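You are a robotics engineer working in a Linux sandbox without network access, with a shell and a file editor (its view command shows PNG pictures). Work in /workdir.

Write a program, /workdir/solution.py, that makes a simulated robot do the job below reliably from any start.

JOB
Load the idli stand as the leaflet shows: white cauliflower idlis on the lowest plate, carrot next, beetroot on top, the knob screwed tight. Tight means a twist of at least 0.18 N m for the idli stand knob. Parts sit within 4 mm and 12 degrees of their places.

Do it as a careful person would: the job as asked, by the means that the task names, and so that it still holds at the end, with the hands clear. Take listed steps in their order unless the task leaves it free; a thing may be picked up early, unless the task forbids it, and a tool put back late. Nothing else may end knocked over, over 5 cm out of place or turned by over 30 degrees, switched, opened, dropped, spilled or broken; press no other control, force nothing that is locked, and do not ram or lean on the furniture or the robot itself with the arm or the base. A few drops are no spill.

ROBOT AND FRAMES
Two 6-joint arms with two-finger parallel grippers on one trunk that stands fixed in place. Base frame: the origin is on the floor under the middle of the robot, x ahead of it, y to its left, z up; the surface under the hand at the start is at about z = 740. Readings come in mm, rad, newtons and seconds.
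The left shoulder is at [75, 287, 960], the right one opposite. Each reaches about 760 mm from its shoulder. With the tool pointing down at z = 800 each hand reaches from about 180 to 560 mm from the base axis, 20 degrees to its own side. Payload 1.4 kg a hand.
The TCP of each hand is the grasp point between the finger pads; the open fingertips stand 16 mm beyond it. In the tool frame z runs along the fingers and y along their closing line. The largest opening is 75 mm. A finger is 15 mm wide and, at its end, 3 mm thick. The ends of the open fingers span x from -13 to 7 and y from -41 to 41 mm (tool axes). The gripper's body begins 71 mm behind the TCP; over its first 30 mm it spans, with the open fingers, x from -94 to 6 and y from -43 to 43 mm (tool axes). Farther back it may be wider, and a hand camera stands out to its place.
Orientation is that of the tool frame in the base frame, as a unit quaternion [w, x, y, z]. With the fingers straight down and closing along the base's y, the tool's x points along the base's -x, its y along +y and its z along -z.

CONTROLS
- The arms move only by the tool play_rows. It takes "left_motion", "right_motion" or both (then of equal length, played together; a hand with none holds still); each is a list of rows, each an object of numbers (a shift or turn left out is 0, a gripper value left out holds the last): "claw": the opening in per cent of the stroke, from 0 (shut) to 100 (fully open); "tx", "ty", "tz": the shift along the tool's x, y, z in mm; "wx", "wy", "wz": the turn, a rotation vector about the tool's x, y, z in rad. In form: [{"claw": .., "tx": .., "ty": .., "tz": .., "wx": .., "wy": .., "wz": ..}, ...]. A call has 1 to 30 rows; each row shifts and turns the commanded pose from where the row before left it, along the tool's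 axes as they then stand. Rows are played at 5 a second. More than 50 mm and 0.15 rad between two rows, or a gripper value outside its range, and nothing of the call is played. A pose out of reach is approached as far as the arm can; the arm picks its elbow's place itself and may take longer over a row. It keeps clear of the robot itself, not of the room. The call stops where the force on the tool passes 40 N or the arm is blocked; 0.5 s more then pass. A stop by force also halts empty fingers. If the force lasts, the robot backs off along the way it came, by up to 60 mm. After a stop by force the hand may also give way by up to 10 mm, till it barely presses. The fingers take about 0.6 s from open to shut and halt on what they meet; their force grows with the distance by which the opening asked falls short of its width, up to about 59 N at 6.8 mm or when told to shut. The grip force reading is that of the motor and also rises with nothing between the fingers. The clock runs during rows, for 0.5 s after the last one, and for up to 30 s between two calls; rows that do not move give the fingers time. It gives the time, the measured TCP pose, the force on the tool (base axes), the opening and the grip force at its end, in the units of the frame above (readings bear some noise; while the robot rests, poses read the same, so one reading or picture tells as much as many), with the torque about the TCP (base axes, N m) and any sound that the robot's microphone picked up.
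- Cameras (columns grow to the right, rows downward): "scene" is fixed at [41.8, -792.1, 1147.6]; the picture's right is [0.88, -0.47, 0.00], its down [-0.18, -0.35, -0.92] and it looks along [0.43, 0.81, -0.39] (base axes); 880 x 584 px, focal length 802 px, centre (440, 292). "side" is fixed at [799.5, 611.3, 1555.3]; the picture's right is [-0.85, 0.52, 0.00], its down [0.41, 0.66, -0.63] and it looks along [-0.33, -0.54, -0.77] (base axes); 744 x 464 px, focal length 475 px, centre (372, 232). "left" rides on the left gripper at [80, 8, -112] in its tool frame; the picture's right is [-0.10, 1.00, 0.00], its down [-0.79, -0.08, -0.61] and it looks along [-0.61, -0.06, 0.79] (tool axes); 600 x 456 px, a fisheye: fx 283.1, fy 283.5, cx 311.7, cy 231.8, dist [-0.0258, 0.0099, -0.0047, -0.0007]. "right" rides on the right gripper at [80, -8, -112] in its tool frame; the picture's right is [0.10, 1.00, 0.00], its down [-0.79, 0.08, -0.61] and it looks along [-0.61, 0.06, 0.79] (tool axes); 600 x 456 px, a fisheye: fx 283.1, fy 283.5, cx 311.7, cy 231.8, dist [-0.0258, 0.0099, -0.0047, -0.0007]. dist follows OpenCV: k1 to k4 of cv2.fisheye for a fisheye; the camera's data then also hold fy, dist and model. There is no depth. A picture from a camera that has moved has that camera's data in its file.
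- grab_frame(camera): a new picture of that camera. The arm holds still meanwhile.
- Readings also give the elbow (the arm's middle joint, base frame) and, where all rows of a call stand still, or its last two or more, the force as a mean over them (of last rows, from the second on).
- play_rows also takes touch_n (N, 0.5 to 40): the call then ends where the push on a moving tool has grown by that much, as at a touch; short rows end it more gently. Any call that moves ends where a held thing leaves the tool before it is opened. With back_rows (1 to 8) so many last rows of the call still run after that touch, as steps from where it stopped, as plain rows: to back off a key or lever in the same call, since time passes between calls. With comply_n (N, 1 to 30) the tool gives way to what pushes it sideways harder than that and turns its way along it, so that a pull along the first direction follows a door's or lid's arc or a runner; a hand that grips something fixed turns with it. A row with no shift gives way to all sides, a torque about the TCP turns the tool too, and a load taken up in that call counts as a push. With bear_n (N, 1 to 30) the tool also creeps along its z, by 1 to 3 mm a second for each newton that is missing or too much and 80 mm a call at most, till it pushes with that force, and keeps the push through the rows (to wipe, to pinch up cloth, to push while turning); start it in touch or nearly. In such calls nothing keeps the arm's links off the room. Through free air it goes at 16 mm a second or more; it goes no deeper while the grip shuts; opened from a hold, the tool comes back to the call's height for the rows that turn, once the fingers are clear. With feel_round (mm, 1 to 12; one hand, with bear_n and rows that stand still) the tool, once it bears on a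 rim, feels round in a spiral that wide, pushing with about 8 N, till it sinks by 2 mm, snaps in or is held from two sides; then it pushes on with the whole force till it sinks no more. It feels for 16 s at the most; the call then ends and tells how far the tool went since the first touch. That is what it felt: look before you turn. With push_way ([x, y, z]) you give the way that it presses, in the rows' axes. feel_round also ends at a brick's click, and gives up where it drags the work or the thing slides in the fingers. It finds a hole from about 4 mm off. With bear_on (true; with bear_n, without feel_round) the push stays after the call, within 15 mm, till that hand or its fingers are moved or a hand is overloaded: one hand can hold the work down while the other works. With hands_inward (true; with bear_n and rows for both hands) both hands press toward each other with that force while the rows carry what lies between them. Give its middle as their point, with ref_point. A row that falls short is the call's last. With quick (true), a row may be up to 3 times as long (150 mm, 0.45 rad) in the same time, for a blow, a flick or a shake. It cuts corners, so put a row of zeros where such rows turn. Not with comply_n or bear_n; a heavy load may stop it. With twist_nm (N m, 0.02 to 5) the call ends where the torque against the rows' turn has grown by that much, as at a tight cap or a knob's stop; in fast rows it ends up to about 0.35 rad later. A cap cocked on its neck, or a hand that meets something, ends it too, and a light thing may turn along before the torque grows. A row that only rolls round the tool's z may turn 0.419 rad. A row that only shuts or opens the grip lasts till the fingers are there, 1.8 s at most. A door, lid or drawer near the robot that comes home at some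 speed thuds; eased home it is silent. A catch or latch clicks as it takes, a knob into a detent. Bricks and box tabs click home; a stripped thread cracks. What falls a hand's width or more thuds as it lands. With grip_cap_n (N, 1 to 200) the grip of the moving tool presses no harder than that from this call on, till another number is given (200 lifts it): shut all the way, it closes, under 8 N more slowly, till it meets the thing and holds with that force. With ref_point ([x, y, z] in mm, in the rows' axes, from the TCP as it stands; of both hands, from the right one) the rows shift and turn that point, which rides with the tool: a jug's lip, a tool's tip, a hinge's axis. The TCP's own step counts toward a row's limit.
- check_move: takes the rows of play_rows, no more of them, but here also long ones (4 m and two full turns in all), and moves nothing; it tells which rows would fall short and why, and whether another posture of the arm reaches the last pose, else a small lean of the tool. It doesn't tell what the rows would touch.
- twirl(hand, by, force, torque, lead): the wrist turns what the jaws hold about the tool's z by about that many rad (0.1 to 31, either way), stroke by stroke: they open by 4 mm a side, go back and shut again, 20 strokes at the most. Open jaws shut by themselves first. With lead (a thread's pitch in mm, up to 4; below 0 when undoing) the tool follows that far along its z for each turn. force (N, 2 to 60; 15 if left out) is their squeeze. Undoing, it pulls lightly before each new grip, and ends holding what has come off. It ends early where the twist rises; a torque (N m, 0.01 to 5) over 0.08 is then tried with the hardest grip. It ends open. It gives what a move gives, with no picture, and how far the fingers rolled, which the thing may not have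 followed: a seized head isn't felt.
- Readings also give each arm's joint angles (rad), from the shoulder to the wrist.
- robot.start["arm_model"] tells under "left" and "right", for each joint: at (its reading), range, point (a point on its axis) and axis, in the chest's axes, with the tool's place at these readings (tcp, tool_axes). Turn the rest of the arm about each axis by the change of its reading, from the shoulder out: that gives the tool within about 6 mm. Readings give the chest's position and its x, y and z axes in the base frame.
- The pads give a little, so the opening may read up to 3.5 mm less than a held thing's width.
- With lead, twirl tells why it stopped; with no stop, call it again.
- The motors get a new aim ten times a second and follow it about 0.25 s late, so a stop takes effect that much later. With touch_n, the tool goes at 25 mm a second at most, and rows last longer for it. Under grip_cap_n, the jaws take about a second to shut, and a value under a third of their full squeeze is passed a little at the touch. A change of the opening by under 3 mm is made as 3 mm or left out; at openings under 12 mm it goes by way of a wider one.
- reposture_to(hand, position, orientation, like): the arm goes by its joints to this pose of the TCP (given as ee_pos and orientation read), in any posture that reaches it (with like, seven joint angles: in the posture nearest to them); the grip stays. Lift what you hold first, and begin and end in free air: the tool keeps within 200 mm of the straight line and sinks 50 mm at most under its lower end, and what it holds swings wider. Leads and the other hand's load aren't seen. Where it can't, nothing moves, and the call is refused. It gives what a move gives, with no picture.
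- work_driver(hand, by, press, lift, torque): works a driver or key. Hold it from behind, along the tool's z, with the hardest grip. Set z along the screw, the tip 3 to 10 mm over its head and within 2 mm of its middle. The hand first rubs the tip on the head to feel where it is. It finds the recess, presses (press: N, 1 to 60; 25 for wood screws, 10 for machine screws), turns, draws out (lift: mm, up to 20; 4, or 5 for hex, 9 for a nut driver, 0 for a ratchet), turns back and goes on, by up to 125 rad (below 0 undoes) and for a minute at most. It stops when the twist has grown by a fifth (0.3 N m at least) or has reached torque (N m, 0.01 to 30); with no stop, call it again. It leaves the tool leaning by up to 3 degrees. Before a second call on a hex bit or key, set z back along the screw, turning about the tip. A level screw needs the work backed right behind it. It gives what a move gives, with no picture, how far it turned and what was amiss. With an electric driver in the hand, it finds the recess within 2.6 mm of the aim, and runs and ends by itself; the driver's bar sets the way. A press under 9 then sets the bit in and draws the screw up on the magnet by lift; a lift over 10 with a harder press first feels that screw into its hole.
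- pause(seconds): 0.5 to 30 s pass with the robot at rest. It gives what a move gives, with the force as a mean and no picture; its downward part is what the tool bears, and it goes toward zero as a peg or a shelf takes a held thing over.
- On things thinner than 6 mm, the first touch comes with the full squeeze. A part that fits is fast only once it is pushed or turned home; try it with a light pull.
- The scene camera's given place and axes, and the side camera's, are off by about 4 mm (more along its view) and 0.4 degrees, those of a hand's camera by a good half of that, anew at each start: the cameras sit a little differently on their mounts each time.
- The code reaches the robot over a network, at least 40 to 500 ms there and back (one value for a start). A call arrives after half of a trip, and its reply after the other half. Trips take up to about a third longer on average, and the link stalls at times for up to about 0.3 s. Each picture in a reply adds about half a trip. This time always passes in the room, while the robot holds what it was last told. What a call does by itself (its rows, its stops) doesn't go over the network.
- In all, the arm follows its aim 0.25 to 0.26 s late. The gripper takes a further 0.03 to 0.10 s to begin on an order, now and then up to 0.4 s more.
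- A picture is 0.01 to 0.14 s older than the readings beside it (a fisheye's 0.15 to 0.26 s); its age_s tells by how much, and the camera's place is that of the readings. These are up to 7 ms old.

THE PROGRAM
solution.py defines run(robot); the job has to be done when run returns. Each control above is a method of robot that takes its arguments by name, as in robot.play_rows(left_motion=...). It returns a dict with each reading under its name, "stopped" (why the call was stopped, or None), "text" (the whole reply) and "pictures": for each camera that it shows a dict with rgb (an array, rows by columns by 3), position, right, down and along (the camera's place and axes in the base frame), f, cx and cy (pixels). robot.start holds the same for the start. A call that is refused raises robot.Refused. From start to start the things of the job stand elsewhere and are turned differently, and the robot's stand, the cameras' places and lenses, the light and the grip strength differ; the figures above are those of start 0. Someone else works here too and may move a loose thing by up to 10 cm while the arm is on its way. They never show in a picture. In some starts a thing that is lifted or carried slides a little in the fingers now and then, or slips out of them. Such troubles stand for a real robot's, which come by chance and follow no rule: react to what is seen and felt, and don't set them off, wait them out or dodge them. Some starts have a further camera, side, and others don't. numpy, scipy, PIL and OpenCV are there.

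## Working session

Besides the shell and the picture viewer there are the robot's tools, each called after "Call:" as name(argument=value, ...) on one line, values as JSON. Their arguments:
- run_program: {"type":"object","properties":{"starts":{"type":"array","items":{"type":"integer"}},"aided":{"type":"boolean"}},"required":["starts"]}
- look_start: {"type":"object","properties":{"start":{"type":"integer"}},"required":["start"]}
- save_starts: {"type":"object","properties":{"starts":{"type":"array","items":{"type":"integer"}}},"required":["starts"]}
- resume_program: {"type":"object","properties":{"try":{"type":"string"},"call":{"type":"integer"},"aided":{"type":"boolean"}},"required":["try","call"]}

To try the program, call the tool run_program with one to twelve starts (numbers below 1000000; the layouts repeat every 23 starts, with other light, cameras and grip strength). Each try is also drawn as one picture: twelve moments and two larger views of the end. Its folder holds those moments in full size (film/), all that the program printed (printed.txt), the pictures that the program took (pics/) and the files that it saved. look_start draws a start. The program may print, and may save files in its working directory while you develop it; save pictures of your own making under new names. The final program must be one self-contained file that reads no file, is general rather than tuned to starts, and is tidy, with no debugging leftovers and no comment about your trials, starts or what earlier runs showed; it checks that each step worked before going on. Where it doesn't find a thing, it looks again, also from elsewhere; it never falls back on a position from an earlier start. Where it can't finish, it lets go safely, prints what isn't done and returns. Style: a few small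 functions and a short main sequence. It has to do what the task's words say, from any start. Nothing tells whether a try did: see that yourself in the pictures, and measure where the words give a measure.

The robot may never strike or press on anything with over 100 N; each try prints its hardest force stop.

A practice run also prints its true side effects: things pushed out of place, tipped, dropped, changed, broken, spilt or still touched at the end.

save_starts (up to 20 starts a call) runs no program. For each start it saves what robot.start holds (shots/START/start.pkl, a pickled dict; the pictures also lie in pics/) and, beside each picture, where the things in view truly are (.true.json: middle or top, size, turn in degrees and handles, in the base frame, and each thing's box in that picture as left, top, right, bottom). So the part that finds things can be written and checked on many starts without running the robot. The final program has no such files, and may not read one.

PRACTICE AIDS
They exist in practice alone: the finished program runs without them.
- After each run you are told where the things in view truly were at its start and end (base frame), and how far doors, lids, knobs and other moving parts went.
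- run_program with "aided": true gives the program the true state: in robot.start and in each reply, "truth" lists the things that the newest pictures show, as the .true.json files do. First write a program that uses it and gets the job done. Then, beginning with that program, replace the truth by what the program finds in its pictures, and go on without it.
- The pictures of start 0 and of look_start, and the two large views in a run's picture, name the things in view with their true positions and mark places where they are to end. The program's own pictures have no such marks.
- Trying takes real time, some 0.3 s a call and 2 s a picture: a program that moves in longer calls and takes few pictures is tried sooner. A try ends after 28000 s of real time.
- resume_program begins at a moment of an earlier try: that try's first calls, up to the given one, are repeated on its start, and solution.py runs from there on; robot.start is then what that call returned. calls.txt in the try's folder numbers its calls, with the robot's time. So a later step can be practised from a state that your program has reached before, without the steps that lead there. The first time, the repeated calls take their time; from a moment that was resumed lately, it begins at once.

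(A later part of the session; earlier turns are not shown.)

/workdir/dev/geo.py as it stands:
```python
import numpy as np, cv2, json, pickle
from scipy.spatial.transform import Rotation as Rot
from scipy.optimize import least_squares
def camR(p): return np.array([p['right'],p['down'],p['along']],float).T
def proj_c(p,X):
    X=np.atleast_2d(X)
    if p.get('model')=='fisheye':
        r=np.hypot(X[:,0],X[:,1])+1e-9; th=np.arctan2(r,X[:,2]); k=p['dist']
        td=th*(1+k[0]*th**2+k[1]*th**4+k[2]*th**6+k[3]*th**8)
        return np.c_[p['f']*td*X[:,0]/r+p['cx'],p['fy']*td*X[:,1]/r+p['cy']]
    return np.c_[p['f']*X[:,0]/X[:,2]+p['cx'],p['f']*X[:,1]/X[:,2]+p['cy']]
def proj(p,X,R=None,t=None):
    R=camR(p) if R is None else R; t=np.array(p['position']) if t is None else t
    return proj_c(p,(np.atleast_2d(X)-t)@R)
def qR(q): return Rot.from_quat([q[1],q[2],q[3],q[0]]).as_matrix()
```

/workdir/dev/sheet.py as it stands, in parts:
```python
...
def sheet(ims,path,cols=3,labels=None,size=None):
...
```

```bash
cd /workdir; cat dev/vis.py; cat dev/ba2.py; cat solution.py
```

```text
import numpy as np, cv2
from scipy import ndimage
TABLE=740.
# radius, height of the outline, half thickness
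SHAPES={'plate':(80.5,753.,0),'foot':(62.,742.,0),'idli':(26.,757.3,13.5),'spacer':(11.5,756.,0),'knob':(16.5,769.,4)}
def ring(n): a=np.arange(n)*2*np.pi/n; return np.c_[np.cos(a),np.sin(a),0*a]
class View:
    def __init__(s,pic,gap,toolp,toolR):
        s.pic=pic; s.R=np.array([pic['right'],pic['down'],pic['along']],float).T; s.t=np.array(pic['position'],float)
        s.rgb=cv2.GaussianBlur(pic['rgb'].astype(np.float32),(0,0),.6)
        s.free=s.unblocked(gap,toolp,toolR)
        g=s.rgb[...,1]; rb=(2*s.rgb[...,0]+s.rgb[...,2])/3
        sm=lambda m:cv2.GaussianBlur(m,(0,0),.7)
        ratio=(sm(rb)+2)/(sm(g)+2); blue=s.rgb[...,2]/(g+2)
        m=(s.free>0)&(ratio<.92)&(ratio>.6)&(blue>.62)&(g>45)&(s.rgb[...,0]<g)
        s.k=np.median(ratio[m]); s.level=np.median(g[m])
        s.hue=ratio/s.k-1; s.lin=(rb-s.k*g)/s.level; s.grey=g/s.level
        s.solid=np.maximum(np.clip((s.hue-.04)/.08,0,1),np.clip((.45-s.grey)/.1,0,1)*(s.hue>-.08)).astype(np.float32)
    def project(s,X):
        X=(np.asarray(X)-s.t)@s.R; p=s.pic; r=np.hypot(X[...,0],X[...,1])+1e-9; a=np.minimum(np.arctan2(r,X[...,2]),1.5); k=p['dist']; a2=a*a
        d=a*(1+a2*(k[0]+a2*(k[1]+a2*(k[2]+a2*k[3]))))/r
        return np.stack([p['f']*d*X[...,0]+p['cx'],p['fy']*d*X[...,1]+p['cy']],-1)
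    def unblocked(s,gap,p,R):
        h,w=s.pic['rgb'].shape[:2]; m=np.zeros((h,w),np.uint8)
        for sg in(1,-1):
            F=np.array([[7,0,16],[7,3,16],[7,7,-5],[7,29,-48],[7,29,-64],[-90,20,-64],[-90,-1,-64],[-5,0,16]],float)
            F[:,1]=sg*(F[:,1]+gap/2)
            cv2.fillPoly(m,[np.int32(s.project(p+F@R.T))],1)
        B=np.array([[7,y,-56] for y in np.linspace(-44,44,5)]+[[7,44,-200],[7,-44,-200]],float)
        cv2.fillPoly(m,[np.int32(s.project(p+B@R.T))],1)
        y,x=np.mgrid[:h,:w]; m[np.hypot(x-s.pic['cx'],y-s.pic['cy'])>295]=1
        m[[0,-1]]=1; m[:,[0,-1]]=1
        return 1-cv2.dilate(m,np.ones((9,9),np.uint8)).astype(np.float32)
    def at(s,img,u):
        u=np.asarray(u,np.float32); sh=u.shape[:-1]; u=u.reshape(sh[0],-1,2)
        return cv2.remap(img,u[...,0],u[...,1],cv2.INTER_LINEAR).reshape(sh+img.shape[2:])
    def outline(s,kind,c,n):
        r,_,h=SHAPES[kind]
        if not h: return c+r*ring(n)
        sc=np.array([r,r,h]); e=(s.t-c)/sc; d=np.linalg.norm(e); e=e/d
        u=np.cross(e,[.3,.9,0]); u/=np.linalg.norm(u)
        return c+sc*(e/d+np.sqrt(1-1/d**2)*ring(n)@np.array([u,np.cross(e,u),e]))
    def edges(s,kind,c,reach):
        n=96 if kind in('plate','foot') else 40
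        u=s.project(s.outline(kind,c,n)); t=np.roll(u,-1,0)-np.roll(u,1,0); nr=np.c_[t[:,1],-t[:,0]]/np.linalg.norm(t,axis=1)[:,None]
        nr*=np.sign(np.sum(nr*(u-u.mean(0))))
        o=np.arange(-reach-3,reach+3.01,.5); P=u[:,None]+o[:,None]*nr[:,None]
        v=s.at(-s.grey if kind=='knob' else s.lin,P); green=1-s.at(s.solid,P); free=s.at(s.free,P)
        g=v[:,4:-8]+v[:,5:-7]-v[:,7:-5]-v[:,8:-4]
        w=g*(.05+green[:,12:])*(1.05-green[:,3:-9])
        k=np.clip(w.argmax(1),1,g.shape[1]-2); i=np.arange(n)
        for _ in range(2): k=np.clip(k+(g[i,k+1]>g[i,k])*1-(g[i,k-1]>np.maximum(g[i,k],g[i,k+1])),1,g.shape[1]-2)
        a,b,d=g[i,k-1],g[i,k],g[i,k+1]; off=o[k+6]+.5*np.clip(.5*(a-d)/np.minimum(a-2*b+d,-1e-6),-1,1)
        seen=free[:,len(o)//2]>.5
        ok=seen&(free[i,k+6]>.5)&(green[i,k+12]>.4)&(b>.03)
        return u+off[:,None]*nr,nr,ok,seen
    def fit(s,kind,c,slack=6.,rough=8.):
        c0=c=np.array(c,float); px=s.pic['f']/np.linalg.norm(c-s.t)
        for reach in(np.clip(round(rough*px),4,16),4,3):
            q,nr,ok,seen=s.edges(kind,c,reach)
            if ok.sum()<len(ok)*.25: return None
            f=lambda c:np.sum((s.project(s.outline(kind,c,len(q)))-q)*nr,1)
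            for tol in(reach/2,reach/4,.6,.6):
                e=f(c); J=np.array([f(c+d)-e for d in .1*np.eye(3)]).T*10; w=ok/(1+(e/tol)**2)**2
                H=J.T@(w[:,None]*J)+np.diag([1e-3,1e-3,1/slack**2])
                c=c-np.linalg.solve(H,J.T@(w*e)+[0,0,(c[2]-c0[2])/slack**2])
            if np.linalg.norm(c-c0)>3*(rough+slack): return None
        e=f(c); good=ok&(abs(e)<1+.01*SHAPES[kind][0]*px)
        if good.sum()<len(ok)*.25: return None
        J=np.c_[J,np.ones(len(J))][good]; H=J.T@J*(12/len(q))/.35**2+np.diag([1e-4,1e-4,1e-4,1/.4**2])
        return dict(kind=kind,c=c,cov=np.linalg.inv(H)[:3,:3],fit=good.sum()/max(seen.sum(),1),seen=seen.mean(),rms=np.sqrt(np.mean(e[good]**2)),q=q[good])
    def colour(s,c,r):
        u=s.project(c+np.concatenate([ring(16)*r*k for k in(.3,.65,1)])); m=s.at(s.free,u)>.5
        return np.median(s.at(s.rgb,u)[m],0)/s.level if m.any() else np.zeros(3)
    def proposals(s,step=2.):
        span=min(1.9*(s.t[2]-TABLE),520); a=np.arange(-span,span,step)
        G=np.stack([*np.meshgrid(s.t[0]+a,s.t[1]+a),np.full((len(a),)*2,754.)],-1); u=s.project(G)
        free=s.at(s.free,u); sol=s.at(s.solid,u)*free
        for kind,(r,z,_),(i0,i1,o0,o1) in zip(SHAPES,SHAPES.values(),((.5,.92,1.06,1.25),(.4,.9,1.08,1.3),(0,.8,1.2,1.5),(.55,.95,1.3,1.9),(0,.8,1.3,1.7))):
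            r=r*(s.t[2]-754)/(s.t[2]-z)/step; n=int(r*o1)+1; d=np.hypot(*np.mgrid[-n:n+1,-n:n+1])/r; m=[]
            for lo,hi in((i0,i1),(o0,o1)):
                K=((d>=lo)&(d<=hi)).astype(np.float32); K/=K.sum(); w=cv2.filter2D(free,-1,K,borderType=0)
                m.append((cv2.filter2D(sol,-1,K,borderType=0)/(w+.02),w))
            sc=(m[0][0]-m[1][0])*(np.minimum(m[0][1],m[1][1])>.35)
            for y,x in zip(*np.nonzero((sc>(.3 if kind=='spacer' else .5))&(sc==ndimage.maximum_filter(sc,int(r*1.2)|1)))):
                yield kind,s.t+(G[y,x]-s.t)*(s.t[2]-z)/(s.t[2]-754),sc[y,x]
    def things(s,slack=6.):
        out=[]
        for kind,c,sc in s.proposals():
            f=s.fit(kind,c,slack,4+.08*SHAPES[kind][0])
            if f and f['fit']>.6 and f['seen']>.45:
                f['sc']=sc; f['col']=s.colour(f['c']+[0,0,SHAPES[kind][2]*.6],SHAPES[kind][0]*(.25 if kind=='spacer' else .6)); out.append(f)
        return out
    def draw(s,T):
        m=s.pic['rgb'].copy(); cs,_=cv2.findContours(np.uint8(s.free>.5),cv2.RETR_LIST,cv2.CHAIN_APPROX_NONE); cv2.drawContours(m,cs,-1,(0,200,255),1)
        for f in T:
            u=s.project(s.outline(f['kind'],f['c'],40)); cv2.polylines(m,[np.int32(u*16)],True,{'plate':(255,0,0),'foot':(255,0,255),'spacer':(0,0,255),'knob':(255,255,0)}.get(f['kind'],(0,255,255)),1,cv2.LINE_AA,4)
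        return m
import sys,time; sys.path.insert(0,'/workdir/dev')
from geo import *; from kin import *
np.set_printoptions(precision=2,suppress=True,linewidth=200)
KS=['plate','foot','idli','spacer']
def frames(side,q):
    A=rz(-side*q[0]); p=np.array([60,300*side,960.]); o=[(p,np.array([0,0,-side*1.]),A)]
    p=p+A@[20,0,0]; A=A@ry(q[1]); o.append((p,A[:,1],A)); p=p+A@[0,0,L1]
    A=A@ry(q[2]); o.append((p,A[:,1],A)); p=p+A@ry(-B2)@[0,0,L2]
    A=A@ry(q[3]); o.append((p,A[:,1],A)); p=p+A@[0,0,L3]
    A=A@rx(-side*(q[4]-np.pi/2)); o.append((p,-side*A[:,0],A)); A=A@rz(-side*q[5]); o.append((p,-side*A[:,2],A))
    return o,p+A@[OX,0,L4],A
def basis(p,model):
    side,q=p['side'],p['q']; o,t,R=frames(side,q)
    tw=lambda c,a:np.r_[np.cross(a,t-c),a]
    J=np.array([tw(c,a) for c,a,_ in o]).T
    cm=[(o[1][0]+o[2][0])/2,(o[2][0]+o[3][0])/2,o[4][0],t-R@[44,0,110]]; ms=[1.3,1.0,.6,.7]; first=[1,2,3,5]
    g=np.array([sum(m*np.dot(np.cross(c-o[j][0],[0,0,-9.8e-3]),o[j][1]) for c,m,f in zip(cm,ms,first) if f>=j) for j in range(6)])
    b=np.clip((p['qc']-q)/.005,-1,1)
    B=[('off',J,.04)]
    if 'B' in model: B+=[('base t',np.eye(6)[:,:3],5),('base r',np.array([tw(o[0][0],a) for a in np.eye(3)[:2]]).T,.01)]
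    if 'L' in model: B+=[('len',np.array([np.r_[d/np.linalg.norm(d),0,0,0] for d in(o[2][0]-o[1][0],o[3][0]-o[2][0],o[4][0]-o[3][0])]).T,3)]
    if 'g' in model: B+=[('grav',(J*g)[:,1:5],.02)]
    if 'b' in model: B+=[('back',J*b,.004)]
    if 's' in model: B+=[('sign',(J*np.tanh(g*20))[:,3:5],.005)]
    if 'k' in model: B+=[('gain',J*(q-[0,.3,1.6,1.1,1.57,0]),.02)]
    if 'T' in model: B+=[('twist',np.array([tw(o[j][0],o[j][2][:,k]) for j,k in((1,0),(1,2),(3,0),(3,2))]).T,.01)]
    return B,t,R
def solve(run,model,verbose=False):
    M,P=pickle.load(open(run+'/meas.pkl','rb'))
    for p in P:
        p['W']=[np.linalg.cholesky(np.linalg.inv(o[3])).T for o in p['obs']]; B,p['t0'],p['R0']=basis(p,model); p['F']=np.hstack([b[1] for b in B])
    sg=np.concatenate([[b[2]]*b[1].shape[1] for b in B]); nf=len(sg); na=nf+6; n=2*na+2*len(M)+8
    sig=np.r_[(list(sg)+[.005]*3+[3]*3)*2,[.35]*(2*len(M)),[1]*4,[.02]*4]; x=np.zeros(n)
    def res(x):
        out=[]; lm=x[2*na:-8].reshape(-1,2)
        for p in P:
            y=x[:na] if p['side']==1 else x[na:2*na]; d=p['F']@y[:nf]
            R=Rot.from_rotvec(d[3:]).as_matrix()@p['R0']; t=p['t0']+d[:3]+R@(p['mt']+y[-3:]); R=R@Rot.from_rotvec(y[-6:-3]).as_matrix()@p['mR']
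            for (j,k,o,C,_),W in zip(p['obs'],p['W']):
                i=KS.index(k); out.append(W@((M[j][1]+[*lm[j],x[-8+i]]-t)@R-o*(1+x[-4+i])))
        return np.r_[np.ravel(out),x/sig]
    for it in range(5):
        e=res(x); J=np.array([(res(x+d)-e)*100 for d in np.diag(sig)/100]).T; w=1/np.sqrt(1+(e/3)**2*(it>1)); w[-n:]=1
        H=J.T@(w[:,None]*J); x=x-sig*np.linalg.solve(H,J.T@(w*e))
    e=res(x); sd=sig*np.sqrt(np.diag(np.linalg.inv(H)))
    print(run[-6:],model,'rms',np.sqrt(np.mean(e**2)).round(3),'med',np.median(abs(e)).round(3),'dz',x[-8:-4],'scale%',100*x[-4:])
    if verbose:
        for a in(0,1):
            y=x[a*na:(a+1)*na]; i=0; s=''
            for nm,F,sg in B: k=F.shape[1]; s+=f' {nm} {y[i:i+k]*(57.3 if sg<1 else 1)}'; i+=k
            print('  ',s,'mount',np.degrees(y[-6:-3]),y[-3:])
if __name__=='__main__':
  for run in sys.argv[2:]:
    for m in sys.argv[1].split(','): solve(run,m.strip('!'),'!' in m)
import sys; sys.path.insert(0,'/workdir/dev')
from lib0 import *
def run(robot):
    pickle.dump({k:v for k,v in robot.start.items()},open('start.pkl','wb'))
    A={n:Arm(robot,n) for n in('left','right')}; l,r=A['left'],A['right']
    d=np.radians
    try:
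        for a in A.values(): a.sync([250,420*a.side,1000],tool(np.pi))
        l.go([300,300,1000],tool(np.pi,d(20))); l.sync([250,420,1000],tool(np.pi))
        def visit(a,p,psi,th,tag):
            H=965 if p[0]>400 or a.cp[0]>400 else 900
            psi=min((x for x in range(psi-180,psi+180,5) if min(margin(a.side,[p[0],p[1],z],tool(d(x),d(th))) for z in(p[2],H))>.06),key=lambda x:abs(x-psi))
            R=tool(d(psi),d(th))
            a.to([*a.cp[:2],H]); a.go([*p[:2],H],R); a.to(p); a.pic(tag); a.pic(tag+'_s','scene')
        for a,p in((r,[380,-280,830]),(l,[330,60,830])):
            visit(a,p,180,0,'claw100')
            for c in(70,35,0): a.claw(c); a.pic('claw%d'%c)
            a.claw(100)
        visit(l,[329,225,795],180,15,'plate')
        visit(l,[320,225,795],180,-30,'plate')
        visit(l,[355,-66+30,800],-100,20,'spacer')
        visit(l,[400,0,800],-100,20,'knob')
        visit(l,[483,24,940],-100,20,'rod')
        visit(l,[473,14,940],150,-30,'rod')
        visit(l,[300,100,860],150,0,'fing')
        visit(r,[330,-140,810],-100,-15,'other')
        l.go([300,100,820],tool(d(-110),d(0))); r.pic('other')
        l.claw(0); r.pic('other')
        l.go([300,100,820],tool(d(100),d(0))); r.pic('other')
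        visit(r,[339,-155,800],180,-30,'idli')
        visit(r,[238,-206,790],180,10,'spacer')
    finally: save()
```

View /workdir/start0/pics/000_scene.png

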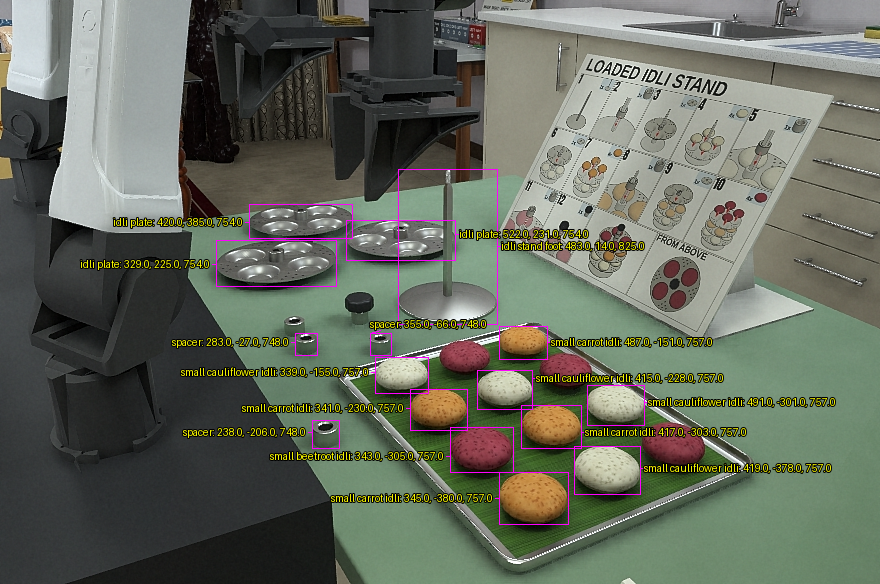

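```bash
cd /workdir; ls runs/006_start0 runs/006_start0/pics; cat dev/sheet.py dev/pp.py; python3 - <<'E'
import json,glob
for s in range(23):
    f=glob.glob(f'shots/{s}/pics/*scene.true.json')[0]
    T=json.load(open(f)); T=T['things'] if isinstance(T,dict) else T
    if s==0: print(T[0]); print(T[1])
    o={}
    for t in T:
        k=t['name'].replace('small ','').replace('idli ','').replace(' idli','')
        p=t.get('middle') or t.get('top')
        o.setdefault(k,[]).append((round(p[0]),round(p[1])))
    idl=[p for k in o if k in('cauliflower','carrot','beetroot') for p in o[k]]
    print(s,'foot',o.get('stand foot'),'pl',o.get('plate'),'sp',o.get('spacer'),'idli x',min(p[0] for p in idl),max(p[0] for p in idl),'y',min(p[1] for p in idl),max(p[1] for p in idl))
E
```

```text
runs/006_start0:
calls.txt
film
film.png
log.pkl
pics
printed.txt
solution.py
start.pkl

runs/006_start0/pics:
000_left.json
000_left.png
000_right.json
000_right.png
000_scene.json
000_scene.png
000_side.json
000_side.png
009_right.json
009_right.png
011_scene.json
011_scene.png
013_right.json
013_right.png
015_right.json
015_right.png
017_right.json
017_right.png
023_left.json
023_left.png
024_scene.json
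024_scene.png
026_left.json
026_left.png
028_left.json
028_left.png
030_left.json
030_left.png
036_left.json
036_left.png
037_scene.json
037_scene.png
042_left.json
042_left.png
043_scene.json
043_scene.png
048_left.json
048_left.png
049_scene.json
049_scene.png
053_left.json
053_left.png
054_scene.json
054_scene.png
058_left.json
058_left.png
059_scene.json
059_scene.png
064_left.json
064_left.png
065_scene.json
065_scene.png
069_left.json
069_left.png
070_scene.json
070_scene.png
075_right.json
075_right.png
076_scene.json
076_scene.png
078_right.json
078_right.png
080_right.json
080_right.png
083_right.json
083_right.png
088_right.json
088_right.png
089_scene.json
089_scene.png
094_right.json
094_right.png
095_scene.json
095_scene.png
import cv2,numpy as np
def sheet(ims,path,cols=3,labels=None,size=None):
    h,w=size[::-1] if size else ims[0].shape[:2]; out=[]
    for i,m in enumerate(ims):
        m=np.ascontiguousarray(m)
        if m.ndim==2: m=np.dstack([m]*3)
        m=cv2.resize(np.clip(m,0,255).astype(np.uint8),(w,h),interpolation=cv2.INTER_CUBIC)
        if labels: cv2.putText(m,str(labels[i]),(4,16),0,.55,(255,255,0),1,cv2.LINE_AA)
        out.append(m)
    while len(out)%cols: out.append(out[0]*0)
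    cv2.imwrite(path,np.vstack([np.hstack(out[i:i+cols]) for i in range(0,len(out),cols)])[...,::-1])
import sys,time,itertools; sys.path.insert(0,'/workdir/dev')
from geo import *; from vis import *; from kin import *; from sheet import *
np.set_printoptions(precision=2,suppress=True,linewidth=200)
def kind(n): return 'idli' if 'small' in n else 'plate' if 'plate' in n else 'foot' if 'foot' in n else n
def pnp(v,obs,M,t0,R0):
    Ws=[np.linalg.cholesky(np.linalg.inv(o[3]+.1*np.eye(3))).T for o in obs]
    def res(x):
        R=Rot.from_rotvec(x[:3]).as_matrix()@R0; t=t0+x[3:]
        return np.r_[np.ravel([W@((M[o[0]][1]-t)@R-o[2]) for o,W in zip(obs,Ws)]),x[:3]/.05,x[3:]/12]
    r=least_squares(res,np.zeros(6),loss='soft_l1',x_scale=[.01]*3+[1]*3)
    return t0+r.x[3:],Rot.from_rotvec(r.x[:3]).as_matrix()@R0,r
def measure(run):
    L=[e for e in pickle.load(open(run+'/log.pkl','rb')) if e['kind']=='pic' and e['cam']!='scene']
    T=pickle.load(open(run+'/start.pkl','rb'))['truth']; T=T['things'] if isinstance(T,dict) else T
    M=[(kind(t['name']),np.r_[t['centre'][:2],SHAPES[kind(t['name'])][1]]) for t in T]
    out=[]; ims=[]
    for e in L:
        arm=e['arm']; side=1 if arm=='left' else -1
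        r=e['r']; p,R=np.array(r[arm+'_ee_pos']),qR(r[arm+'_orientation']); v=View(e['pic'],r[arm+'_finger_gap'],p,R)
        mR=R.T@v.R; mt=R.T@(v.t-p); q=ik(side,p,R); t0,R0=v.t.copy(),v.R.copy()
        F=v.things(15); best=[]
        for f in F:
            for k,m in M:
                if k==f['kind'] and np.linalg.norm(m-f['c'])<55:
                    d=m-f['c']; A={}
                    for g in F:
                        for j,(k2,m2) in enumerate(M):
                            if k2==g['kind'] and np.linalg.norm(g['c']+d-m2)<12+.06*np.linalg.norm(m2-m): A[j]=(j,k2,(g['c']-v.t)@v.R,v.R.T@g['cov']@v.R)
                    if len(A)>len(best): best=list(A.values())
        if len(best)<3: continue
        obs=best
        for it in range(3):
            v.t,v.R,rr=pnp(v,obs,M,t0,R0); obs=[]; T=[]
            for j,(k,m) in enumerate(M):
                if np.hypot(*(m-v.t)[:2])>1.5*(v.t[2]-750): continue
                f=v.fit(k,m,6,5)
                if f and f['fit']>.75 and f['seen']>.6 and np.linalg.norm(f['c']-m)<20: obs.append((j,k,(f['c']-v.t)@v.R,v.R.T@f['cov']@v.R,f['rms'])); T.append(f)
            if len(obs)<3: break
        if len(obs)<3: continue
        Rt=v.R@mR.T; pt=v.t-Rt@mt; qt=ik(side,pt,Rt); qc=ik(side,e['cp'],e['cR'])
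        if qt is None: continue
        out.append(dict(arm=arm,side=side,q=q,qc=qc,x=qt-q,mt=mt,mR=mR,obs=obs,tag=e['tag'],dp=pt-p,dw=Rot.from_matrix(Rt@R.T).as_rotvec(),res=rr.fun[:-6],R=R,p=p)); ims.append(v.draw(T))
    pickle.dump((M,out),open(run+'/meas.pkl','wb'))
for s in sys.argv[1:]: measure(s)
{'name': 'idli stand foot', 'centre': [483.0, 14.0, 825.0], 'size': [124.0, 124.0, 171.0], 'yaw': -86.0, 'tilt': 0, 'foot_top_z': [740.0, 911.0], 'box': [398, 169, 497, 324]}
{'name': 'spacer', 'centre': [238.0, -206.0, 748.0], 'size': [23.0, 23.0, 16.0], 'yaw': -54.0, 'tilt': 0, 'foot_top_z': [740.0, 756.0], 'box': [312, 420, 339, 448]}Traceback (most recent call last):
  File "<stdin>", line 10, in <module>
TypeError: 'NoneType' object is not subscriptable
```

```bash
cd /workdir; python3 - <<'E'
import json,glob
for s in range(23):
    f=glob.glob(f'shots/{s}/pics/*scene.true.json')[0]
    T=json.load(open(f)); T=T['things'] if isinstance(T,dict) else T
    o={}
    for t in T:
        k=t['name'].replace('small ','').replace('idli ','').replace(' idli','')
        p=t['centre']
        o.setdefault(k,[]).append((round(p[0]),round(p[1])))
    idl=[p for k in o if k in('cauliflower','carrot','beetroot') for p in o[k]]
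    print(s,'foot',*o.get('stand foot'),'pl',*o.get('plate'),'sp',*o.get('spacer'),'idli x',min(p[0] for p in idl),max(p[0] for p in idl),'y',min(p[1] for p in idl),max(p[1] for p in idl))
E
python3 - <<'E'
import sys; sys.path.insert(0,'/workdir/dev')
from sheet import *
ims=[cv2.imread(f'/workdir/runs/006_start0/pics/{n}.png')[...,::-1] for n in('036_left','048_left','053_left','058_left','064_left','094_right')]
sheet(ims,'/workdir/tmp/a.png',3)
E
```

```text
0 foot (483, 14) pl (329, 225) (522, 231) (420, 385) sp (238, -206) (283, -27) (355, -66) idli x 339 491 y -380 -151
1 foot (488, 58) pl (371, 264) (570, 283) (470, 435) sp (373, -19) (630, 71) (538, -43) idli x 436 587 y -367 -140
2 foot (458, -53) pl (362, 137) (578, 170) (470, 335) sp (305, 288) (626, -8) (581, -68) idli x 407 556 y -470 -244
3 foot (491, -45) pl (332, 215) (541, 152) (420, 385) sp (348, 97) (249, -33) (322, -72) idli x 344 492 y -419 -193
4 foot (455, -12) pl (431, 212) (629, 241) (520, 385) sp (342, -10) (626, 82) (580, 61) idli x 400 564 y -407 -177
5 foot (548, -13) pl (425, 215) (615, 215) (520, 385) sp (347, -12) (417, -41) (323, -254) idli x 431 579 y -392 -167
6 foot (493, 94) pl (378, 315) (565, 313) (470, 485) sp (317, 189) (396, 51) (376, 158) idli x 416 599 y -312 -55
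7 foot (493, -74) pl (368, 168) (578, 134) (470, 335) sp (594, -53) (325, 41) (380, 17) idli x 334 486 y -443 -217
8 foot (484, 29) pl (375, 265) (595, 252) (470, 435) sp (285, -64) (364, 70) (313, 102) idli x 400 555 y -359 -127
9 foot (469, 15) pl (325, 215) (524, 207) (420, 385) sp (354, 68) (369, 17) (267, -244) idli x 352 509 y -409 -181
10 foot (500, 60) pl (381, 243) (574, 263) (470, 435) sp (359, 48) (393, 5) (292, -65) idli x 410 585 y -366 -133
11 foot (485, -93) pl (325, 115) (520, 116) (420, 285) sp (229, -52) (307, -149) (233, -306) idli x 328 503 y -507 -257
12 foot (541, -94) pl (319, 103) (519, 118) (420, 285) sp (409, -57) (406, -159) (306, -119) idli x 373 530 y -506 -272
13 foot (548, 71) pl (379, 243) (576, 267) (470, 435) sp (297, 427) (449, 36) (382, 18) idli x 440 604 y -370 -141
14 foot (564, -53) pl (375, 165) (603, 156) (470, 335) sp (360, -63) (403, -42) (392, 28) idli x 345 508 y -461 -231
15 foot (513, 42) pl (279, 252) (491, 288) (370, 435) sp (319, 22) (403, 26) (216, -10) idli x 259 416 y -366 -138
16 foot (461, 68) pl (322, 314) (521, 254) (420, 485) sp (250, 4) (351, 74) (298, 189) idli x 336 504 y -318 -88
17 foot (534, -103) pl (372, 107) (572, 134) (470, 285) sp (323, -56) (387, -35) (611, -243) idli x 361 514 y -499 -273
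18 foot (520, 17) pl (375, 265) (605, 301) (470, 435) sp (324, 105) (361, 10) (315, -28) idli x 389 544 y -357 -130
19 foot (449, 10) pl (317, 200) (535, 250) (420, 385) sp (284, -14) (323, -81) (611, -133) idli x 306 463 y -404 -171
20 foot (637, -108) pl (425, 115) (622, 137) (520, 285) sp (499, -17) (375, 248) (376, -28) idli x 414 578 y -511 -272
21 foot (514, 110) pl (325, 315) (516, 319) (420, 485) sp (369, 36) (277, 461) (336, 101) idli x 308 456 y -296 -70
22 foot (454, 3) pl (325, 215) (525, 215) (420, 385) sp (320, 13) (303, 63) (324, -392) idli x 409 561 y -399 -173
```

View /workdir/tmp/a.png

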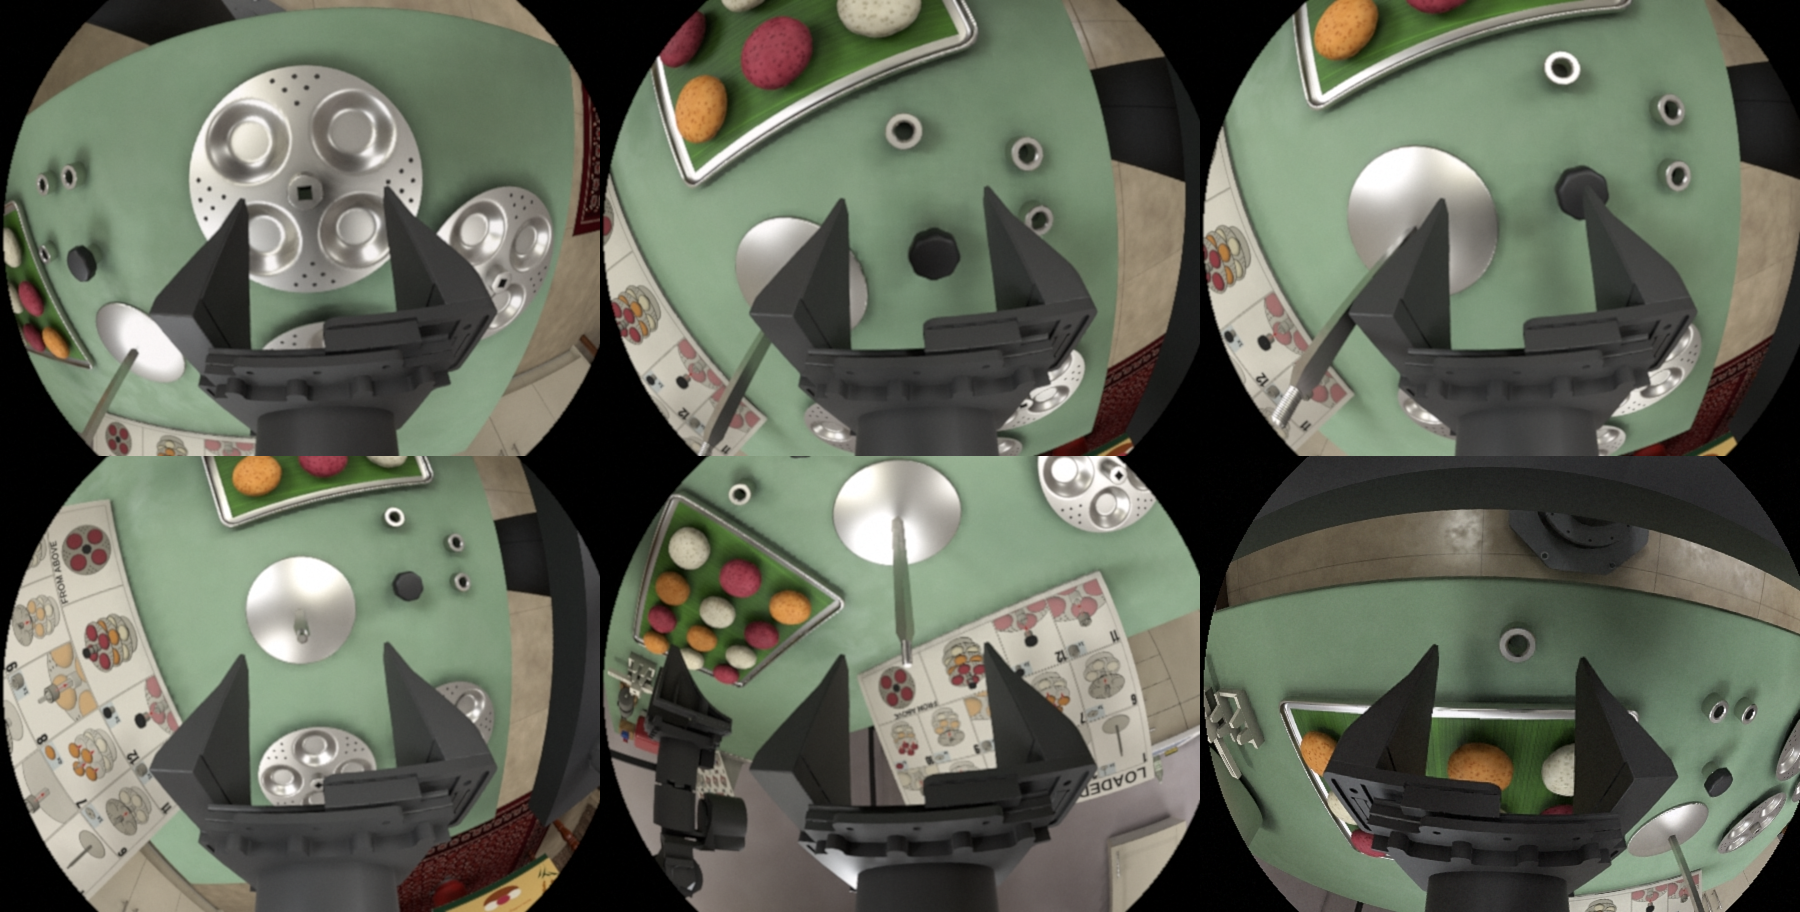

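```bash
cd /workdir; cat > dev/an3.py <<'E'
import sys; sys.path.insert(0,'/workdir/dev')
from geo import *; from kin import *
np.set_printoptions(precision=1,suppress=True,linewidth=220)
for run in sys.argv[1:]:
  L=pickle.load(open(run+'/log.pkl','rb'))
  for arm,side in(('left',1),('right',-1)):
    prev=None; print(run,arm)
    for e in L:
        if e['arm']!=arm or e['kind']=='pic': continue
        r=e['r']; q=ik(side,np.array(r[arm+'_ee_pos']),qR(r[arm+'_orientation'])); qc=ik(side,e['cp'],e['cR'])
        if prev is not None: print(e['kind'],'dcmd',((qc-prev)*1e3).round().astype(int),'lag',(qc-q)*1e3,'F',r[arm+'_wrist_force'])
        prev=qc
E
python3 dev/an3.py runs/004_start0 | head -70; python3 dev/ba2.py 'Bgb!' runs/004_start0 runs/004_start1 runs/004_start2
```

```text
runs/004_start0 left
move dcmd [  0   3 -43  40   0   0] lag [ -2.2  -8.8 -13.9  10.2 -15.3  -4.3] F [0.8, 0.0, -1.4]
move dcmd [ 475  -89   90 -395  123  761] lag [ 1.7 -9.5  3.  -7.   9.   5.9] F [2.2, 0.1, 1.2]
move dcmd [   0   52  398 -450    0    0] lag [ 4.6 11.6  4.5 -8.6 10.7  7. ] F [0.6, 0.1, 2.5]
move dcmd [   0  -52 -398  450    0    0] lag [  0.5  -4.7 -14.8  12.    7.2   3. ] F [-0.9, -0.3, -1.8]
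move dcmd [ 633  480 -560  221   99  418] lag [  1.    9.1 -10.1  16.2   7.9   5.5] F [-2.3, 3.2, -2.7]
move dcmd [ 0 -1  5 -4  0  0] lag [ 0.8  8.1 -5.1 12.1  7.9  5.3] F [-1.4, 1.4, -0.4]
move dcmd [ 0  1 -5  4  0  0] lag [ 0.4  7.8 -7.8 12.3  7.9  6.7] F [-1.8, 1.9, -1.0]
move dcmd [-232  -83  202   72 -508 1085] lag [ -4.1 -15.7  11.2   8.8 -12.4   6.1] F [2.5, -1.8, 1.5]
move dcmd [  0  -2  45 -43   0   0] lag [ -3.3 -10.3   2.   -5.5 -12.8   5. ] F [3.1, -1.7, 1.0]
move dcmd [  0   2 -45  43   0   0] lag [ -0.8  -9.6  -9.7   9.4 -12.6   6.9] F [-0.5, -1.0, -1.6]
move dcmd [ -478  -329   295  -274   475 -1341] lag [ -3.8 -10.3  10.4 -16.3   5.5  -6.1] F [0.7, 0.0, 0.8]
move dcmd [   0   49  388 -437    0    0] lag [ -8.5  10.3   6.5 -15.2   2.7  -7.2] F [0.5, 0.4, 1.0]
move dcmd [   0  -49 -388  437    0    0] lag [-0.3 -6.7 -8.3  9.1  2.8 -1.8] F [-0.3, -1.0, -0.5]
move dcmd [  76  240 -276  152 -118 -185] lag [ 2.5 12.6 -9.6  8.5 -6.7 -9.3] F [-5.3, 1.3, -2.3]
move dcmd [   0   48  432 -480    0    0] lag [ 2.1 16.2  3.5 -4.1 -7.1 -7.5] F [0.2, -0.5, 0.7]
move dcmd [   0  -48 -432  480    0    0] lag [  5.2  -5.  -10.2  12.8  -5.6  -3. ] F [-1.0, -0.8, -0.9]
move dcmd [   42   129  -157   252  -103 -1071] lag [  2.5  14.3  -9.2  11.3 -11.4 -10. ] F [-1.1, 0.8, -0.5]
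move dcmd [   0  -11  240 -228    0    0] lag [  1.6   0.    3.3  -6.6 -10.6  -7. ] F [3.7, 0.3, 2.0]
move dcmd [0 0 0 0 0 0] lag [-5.7 -8.1  5.1 -7.3 -9.2 -5.3] F [2.0, -0.9, 0.3]
move dcmd [0 0 0 0 0 0] lag [ 5.8 11.2 -6.1  0.9  8.7  8.3] F [-2.6, 0.2, -0.4]
move dcmd [   0   11 -240  228    0    0] lag [  3.8  17.8 -16.9   9.7   8.3   6.2] F [-3.4, 0.8, -3.5]
move dcmd [-485  -43  120   -3 -190 2186] lag [ -4.8 -12.1   4.7  -5.9  -7.8   8.4] F [-0.9, -1.3, 0.3]
move dcmd [   0    2  190 -191    0    0] lag [ -2.   -7.9  13.9 -15.2  -7.9   8. ] F [2.5, 2.1, 2.4]
move dcmd [   0   -2 -190  191    0    0] lag [-2.4 -9.1 -7.6  6.1 -6.9  6.2] F [-1.2, -0.5, -1.9]
move dcmd [  299  -204   185  -389   171 -1513] lag [  7.1 -13.3   9.9 -11.5  11.8 -10.2] F [3.2, 0.4, 0.5]
move dcmd [   0    4  245 -249    0    0] lag [ 4.3 -3.4 11.3 -9.9  7.3 -8.5] F [1.0, 0.5, 1.5]
move dcmd [   0   -4 -245  249    0    0] lag [ 3.8 -8.7 -8.1  4.5  7.7 -8.8] F [-0.7, 0.6, -2.4]
move dcmd [ 467  418 -557  333    0 -158] lag [  4.7  17.3 -20.1  19.2   7.   -9.7] F [-5.2, 0.8, -3.6]
move dcmd [ 0 -1  6 -5  0  0] lag [  2.5  17.4 -16.4  15.4   6.7 -10. ] F [-3.6, 0.4, -1.8]
move dcmd [ 0  1 -6  5  0  0] lag [  1.7  19.  -21.9  17.3   6.6 -10.7] F [-3.3, 1.6, -2.0]
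move dcmd [ -10 -267  382   59   53 -141] lag [ -3.8 -12.1  14.6  -3.9   9.2  -8.7] F [1.4, -0.4, 0.8]
move dcmd [   0   43  410 -452    0    0] lag [ -4.9  12.1  10.3 -13.8   7.7  -9.8] F [-0.1, 0.2, 1.7]
move dcmd [   0  -43 -410  452    0    0] lag [ -0.9  -1.8 -13.2   9.6   8.9  -5.7] F [-2.7, 0.7, -1.2]
move dcmd [-622 -311  356  -53 -115 2045] lag [ -6.1  -5.4   5.9 -10.7  -8.7   5.3] F [2.7, 0.5, 0.4]
move dcmd [   0   21  288 -309    0    0] lag [ -1.5  15.4  11.2 -17.2  -8.8   8.8] F [-0.7, -0.7, 1.0]
move dcmd [   0  -21 -288  309    0    0] lag [-4.  -5.4 -9.9  2.3 -9.1  3.1] F [0.2, -0.1, -1.5]
move dcmd [  403   191  -230   -65    87 -1851] lag [  2.1   7.7  -6.7 -11.7   8.1 -12. ] F [-2.1, 0.1, -0.7]
move dcmd [   0  150  550 -700    0    0] lag [ -0.1  17.5   6.3 -14.2   5.3 -12.2] F [0.2, -0.2, 0.8]
move dcmd [0 0 0 0 0 0] lag [ -8.6  -9.6   8.  -12.   -6.5  -7.8] F [2.0, -1.4, 0.3]
move dcmd [0 0 0 0 0 0] lag [  2.5  13.  -12.    6.3   6.3   4.6] F [-1.9, 0.1, 0.4]
move dcmd [   0 -150 -550  700    0    0] lag [  5.1  -7.3 -10.   12.5   7.6   5.3] F [0.1, 0.6, -0.9]
move dcmd [-179  142 -172  -20  124  785] lag [-1.8  9.4 -2.9 -7.5 11.5 12.5] F [-2.3, -0.9, -1.8]
move dcmd [   0   -9  232 -223    0    0] lag [ -2.    2.4  13.6 -10.2   5.3   6.8] F [0.7, -0.9, 1.0]
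move dcmd [   0    9 -232  223    0    0] lag [-2.9  9.2 -3.3  6.   5.5  3.6] F [-3.3, -0.4, -2.0]
move dcmd [  553   -36    96   109    55 -2045] lag [  3.1 -13.6  14.    1.5   9.1  -6.3] F [2.5, -1.0, 0.8]
move dcmd [   0  161  515 -676    0    0] lag [ -0.7  12.2  13.3 -14.9   9.6  -6.7] F [0.3, -0.9, 1.3]
move dcmd [   0 -161 -515  676    0    0] lag [  1.5 -17.   -3.3   3.6   9.9   0.7] F [0.3, 0.2, -1.7]
move dcmd [ 245  351 -539  -48   64 2252] lag [  1.2   9.9   0.5 -12.3   5.8   6.8] F [-3.2, 2.6, -3.0]
move dcmd [   0  -29  149 -119    0    0] lag [  0.2 -18.6   6.8 -10.4   4.7   5.8] F [2.0, -0.4, 0.9]
move dcmd [   0   29 -149  119    0    0] lag [2.9 9.2 0.2 5.8 6.7 6.1] F [-2.6, 3.3, -2.3]
move dcmd [ -286  -684   833   -15  -376 -1799] lag [ -8.6 -16.5  15.7 -13.2 -12.4 -10.1] F [2.0, -1.0, 0.9]
move dcmd [   0   77  481 -558    0    0] lag [ -8.9   6.3  11.8 -11.  -12.3 -11.9] F [-0.5, 0.0, 1.5]
move dcmd [   0  -77 -481  558    0    0] lag [ -3.2  -8.9  -8.5   7.1 -12.7  -4.9] F [-0.5, 0.2, -2.5]
move dcmd [-210 -190  161 -145  471 1890] lag [ -7.7 -11.6  15.8 -15.4   5.4   0.6] F [2.6, -1.7, 2.7]
move dcmd [   0   -7  281 -274    0    0] lag [ -7.5  -1.9  17.3 -19.8   5.4  -2.6] F [0.9, -0.7, 0.9]
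move dcmd [   0    7 -281  274    0    0] lag [ -6.   -1.7 -11.2   7.2   6.7  -1.5] F [-1.0, 1.1, -1.5]
move dcmd [  -93   238  -180  -145  -541 -1397] lag [-3.9  5.2 -4.9 -7.3 -9.  -9.8] F [0.4, -1.3, -0.1]
move dcmd [   0  127  508 -635    0    0] lag [ -5.2  11.1   7.8  -4.9  -8.8 -10.2] F [-0.5, 0.3, 1.3]
move dcmd [0 0 0 0 0 0] lag [ -9.3 -10.1   3.7  -3.3 -13.3 -12.2] F [2.9, -0.5, -0.3]
move dcmd [0 0 0 0 0 0] lag [ -1.9  14.  -14.5   7.4   2.7  -1.1] F [-1.3, 0.4, -0.3]
move dcmd [   0 -127 -508  635    0    0] lag [-1.9 -8.1 -5.5 10.   2.4 -0.5] F [-0.2, 0.0, -0.6]
move dcmd [-228  449 -542  311  492 1642] lag [-4.4 12.  -6.   2.3  7.6  7.3] F [-2.8, 0.6, -1.4]
move dcmd [   0  -17  286 -269    0    0] lag [ -4.6 -10.3  13.8 -14.4   6.4   5.8] F [3.2, 0.6, 1.4]
move dcmd [   0   17 -286  269    0    0] lag [ -4.5   9.9 -11.8   6.1   4.7   4.1] F [-2.4, 0.7, -1.9]
move dcmd [ 813  -62  220  -44 -651  538] lag [ -2.6 -20.9  22.  -15.8  -8.4   0.2] F [4.0, -1.3, 1.1]
move dcmd [  0   0  64 -64   0   0] lag [ -0.2 -19.9  18.9 -14.   -8.7  -0.9] F [2.1, -1.7, 1.5]
move dcmd [  0   0 -64  64   0   0] lag [ -1.  -20.9   7.7   0.6  -9.4   1.5] F [-0.7, 0.3, -1.7]
move dcmd [  251   -10   -33   114   652 -3005] lag [  6.5 -15.9   4.2   0.4   9.7  -9.1] F [-2.4, 3.2, -2.9]
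move dcmd [  0  -2  33 -31   0   0] lag [  4.  -14.9  15.  -15.4   8.9  -7.6] F [1.5, -1.6, 1.2]
start0 Bgb rms 2.022 med 0.607 dz [ 1.08  0.61  0.15 -1.43] scale% [ 0.77 -1.42  1.16 -1.12]
    off [ 0.13  0.62 -0.67  3.2   0.88  0.08] base t [13.65 -2.23 -4.61] base r [-0.16 -1.45] grav [0.07 0.21 0.32 1.02] back [-0.18  0.    0.05  0.01 -0.04 -0.04] mount [-0.24 -0.1   0.16] [-2.27 -0.5  -3.58]
    off [ 0.16  0.09  0.91  1.67 -0.89  2.46] base t [10.11 -5.79 -5.68] base r [-0.02 -1.42] grav [0.07 0.02 0.23 0.74] back [-0.13 -0.01  0.04  0.03 -0.02 -0.03] mount [-0.05 -0.16  0.44] [-2.09  3.31 -2.44]
start1 Bgb rms 11.221 med 1.077 dz [-2.57  0.54  1.23 -0.53] scale% [ 2.17 -1.17  1.07 -0.43]
    off [-2.52 10.4  -3.56  7.03 -0.95 -2.29] base t [-4.57 -7.86 32.08] base r [-0.2  -0.85] grav [-0.59 -0.81  2.09 -0.51] back [-0.08 -0.1   0.25  0.52 -0.07 -0.65] mount [ 0.89 -0.31 -0.92] [ 6.88 -3.27 35.34]
    off [ 0.27 -0.06  0.02 -2.19  0.56  3.14] base t [-7.03 -2.78  1.16] base r [-0.06 -0.78] grav [0.06 0.09 0.34 1.58] back [-0.24 -0.02  0.04  0.04 -0.1  -0.14] mount [-0.18  0.21 -0.22] [-1.67 -1.38  0.58]
start2 Bgb rms 1.73 med 0.571 dz [ 0.45  0.61 -0.08 -0.89] scale% [ 1.1  -1.33  1.42 -0.37]
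    off [ 0.3   1.01  0.38 -0.39  0.62 -1.88] base t [ 1.34 -1.71 -0.14] base r [-0.03 -1.38] grav [0.04 0.01 0.27 1.03] back [-0.19 -0.03 -0.   -0.02 -0.06 -0.04] mount [0.04 0.07 0.08] [ 2.65  0.31 -7.52]
    off [ 0.46  0.36  0.11 -0.61  1.87  2.01] base t [-1.39  1.13 -1.99] base r [-0.02 -1.09] grav [0.04 0.03 0.42 2.11] back [-0.22 -0.01 -0.03 -0.05 -0.03 -0.05] mount [-0.31 -0.01  0.05] [-0.45  0.92 -2.72]
```

```bash
cd /workdir; python3 - <<'E'
import sys; sys.path.insert(0,'/workdir/dev')
from sheet import *; from geo import *
L=pickle.load(open('runs/006_start0/log.pkl','rb'))
ims=[];lab=[]
for i,e in enumerate(L):
    if e['kind']=='pic' and e['cam']=='scene':
        r=e['r']; a=e['arm']; p,R=np.array(r[a+'_ee_pos']),qR(r[a+'_orientation'])
        u=proj(e['pic'],p+R@[0,0,-60])[0]; s=802/np.linalg.norm(p-e['pic']['position'])*130
        M=np.array([[250/s,0,250-u[0]*250/s],[0,250/s,250-u[1]*250/s]])
        m=cv2.warpAffine(e['pic']['rgb'],M,(500,500),flags=cv2.INTER_CUBIC); m=(255*(m/255.)**.6).astype(np.uint8)
        for X in([0,0,16],[0,0,0],[80,0,-112],[-94,0,-71],[6,0,-71],[45,0,-121],[-44,0,-166]):
            v=M@np.r_[proj(e['pic'],p+R@X)[0],1]; cv2.circle(m,tuple(int(x) for x in v),3,(255,0,0),-1)
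        ims.append(m); lab.append(e['tag'])
o=[e['pic']['rgb'] for e in L if e['kind']=='pic' and e['tag']=='other']
sheet(ims[:1]+ims[2:3]+ims[4:9]+ims[-2:]+[(255*(x/255.)**.6) for x in o[1:]],'/workdir/tmp/a.png',4,size=(480,480))
E
```

```text
(no output)
```

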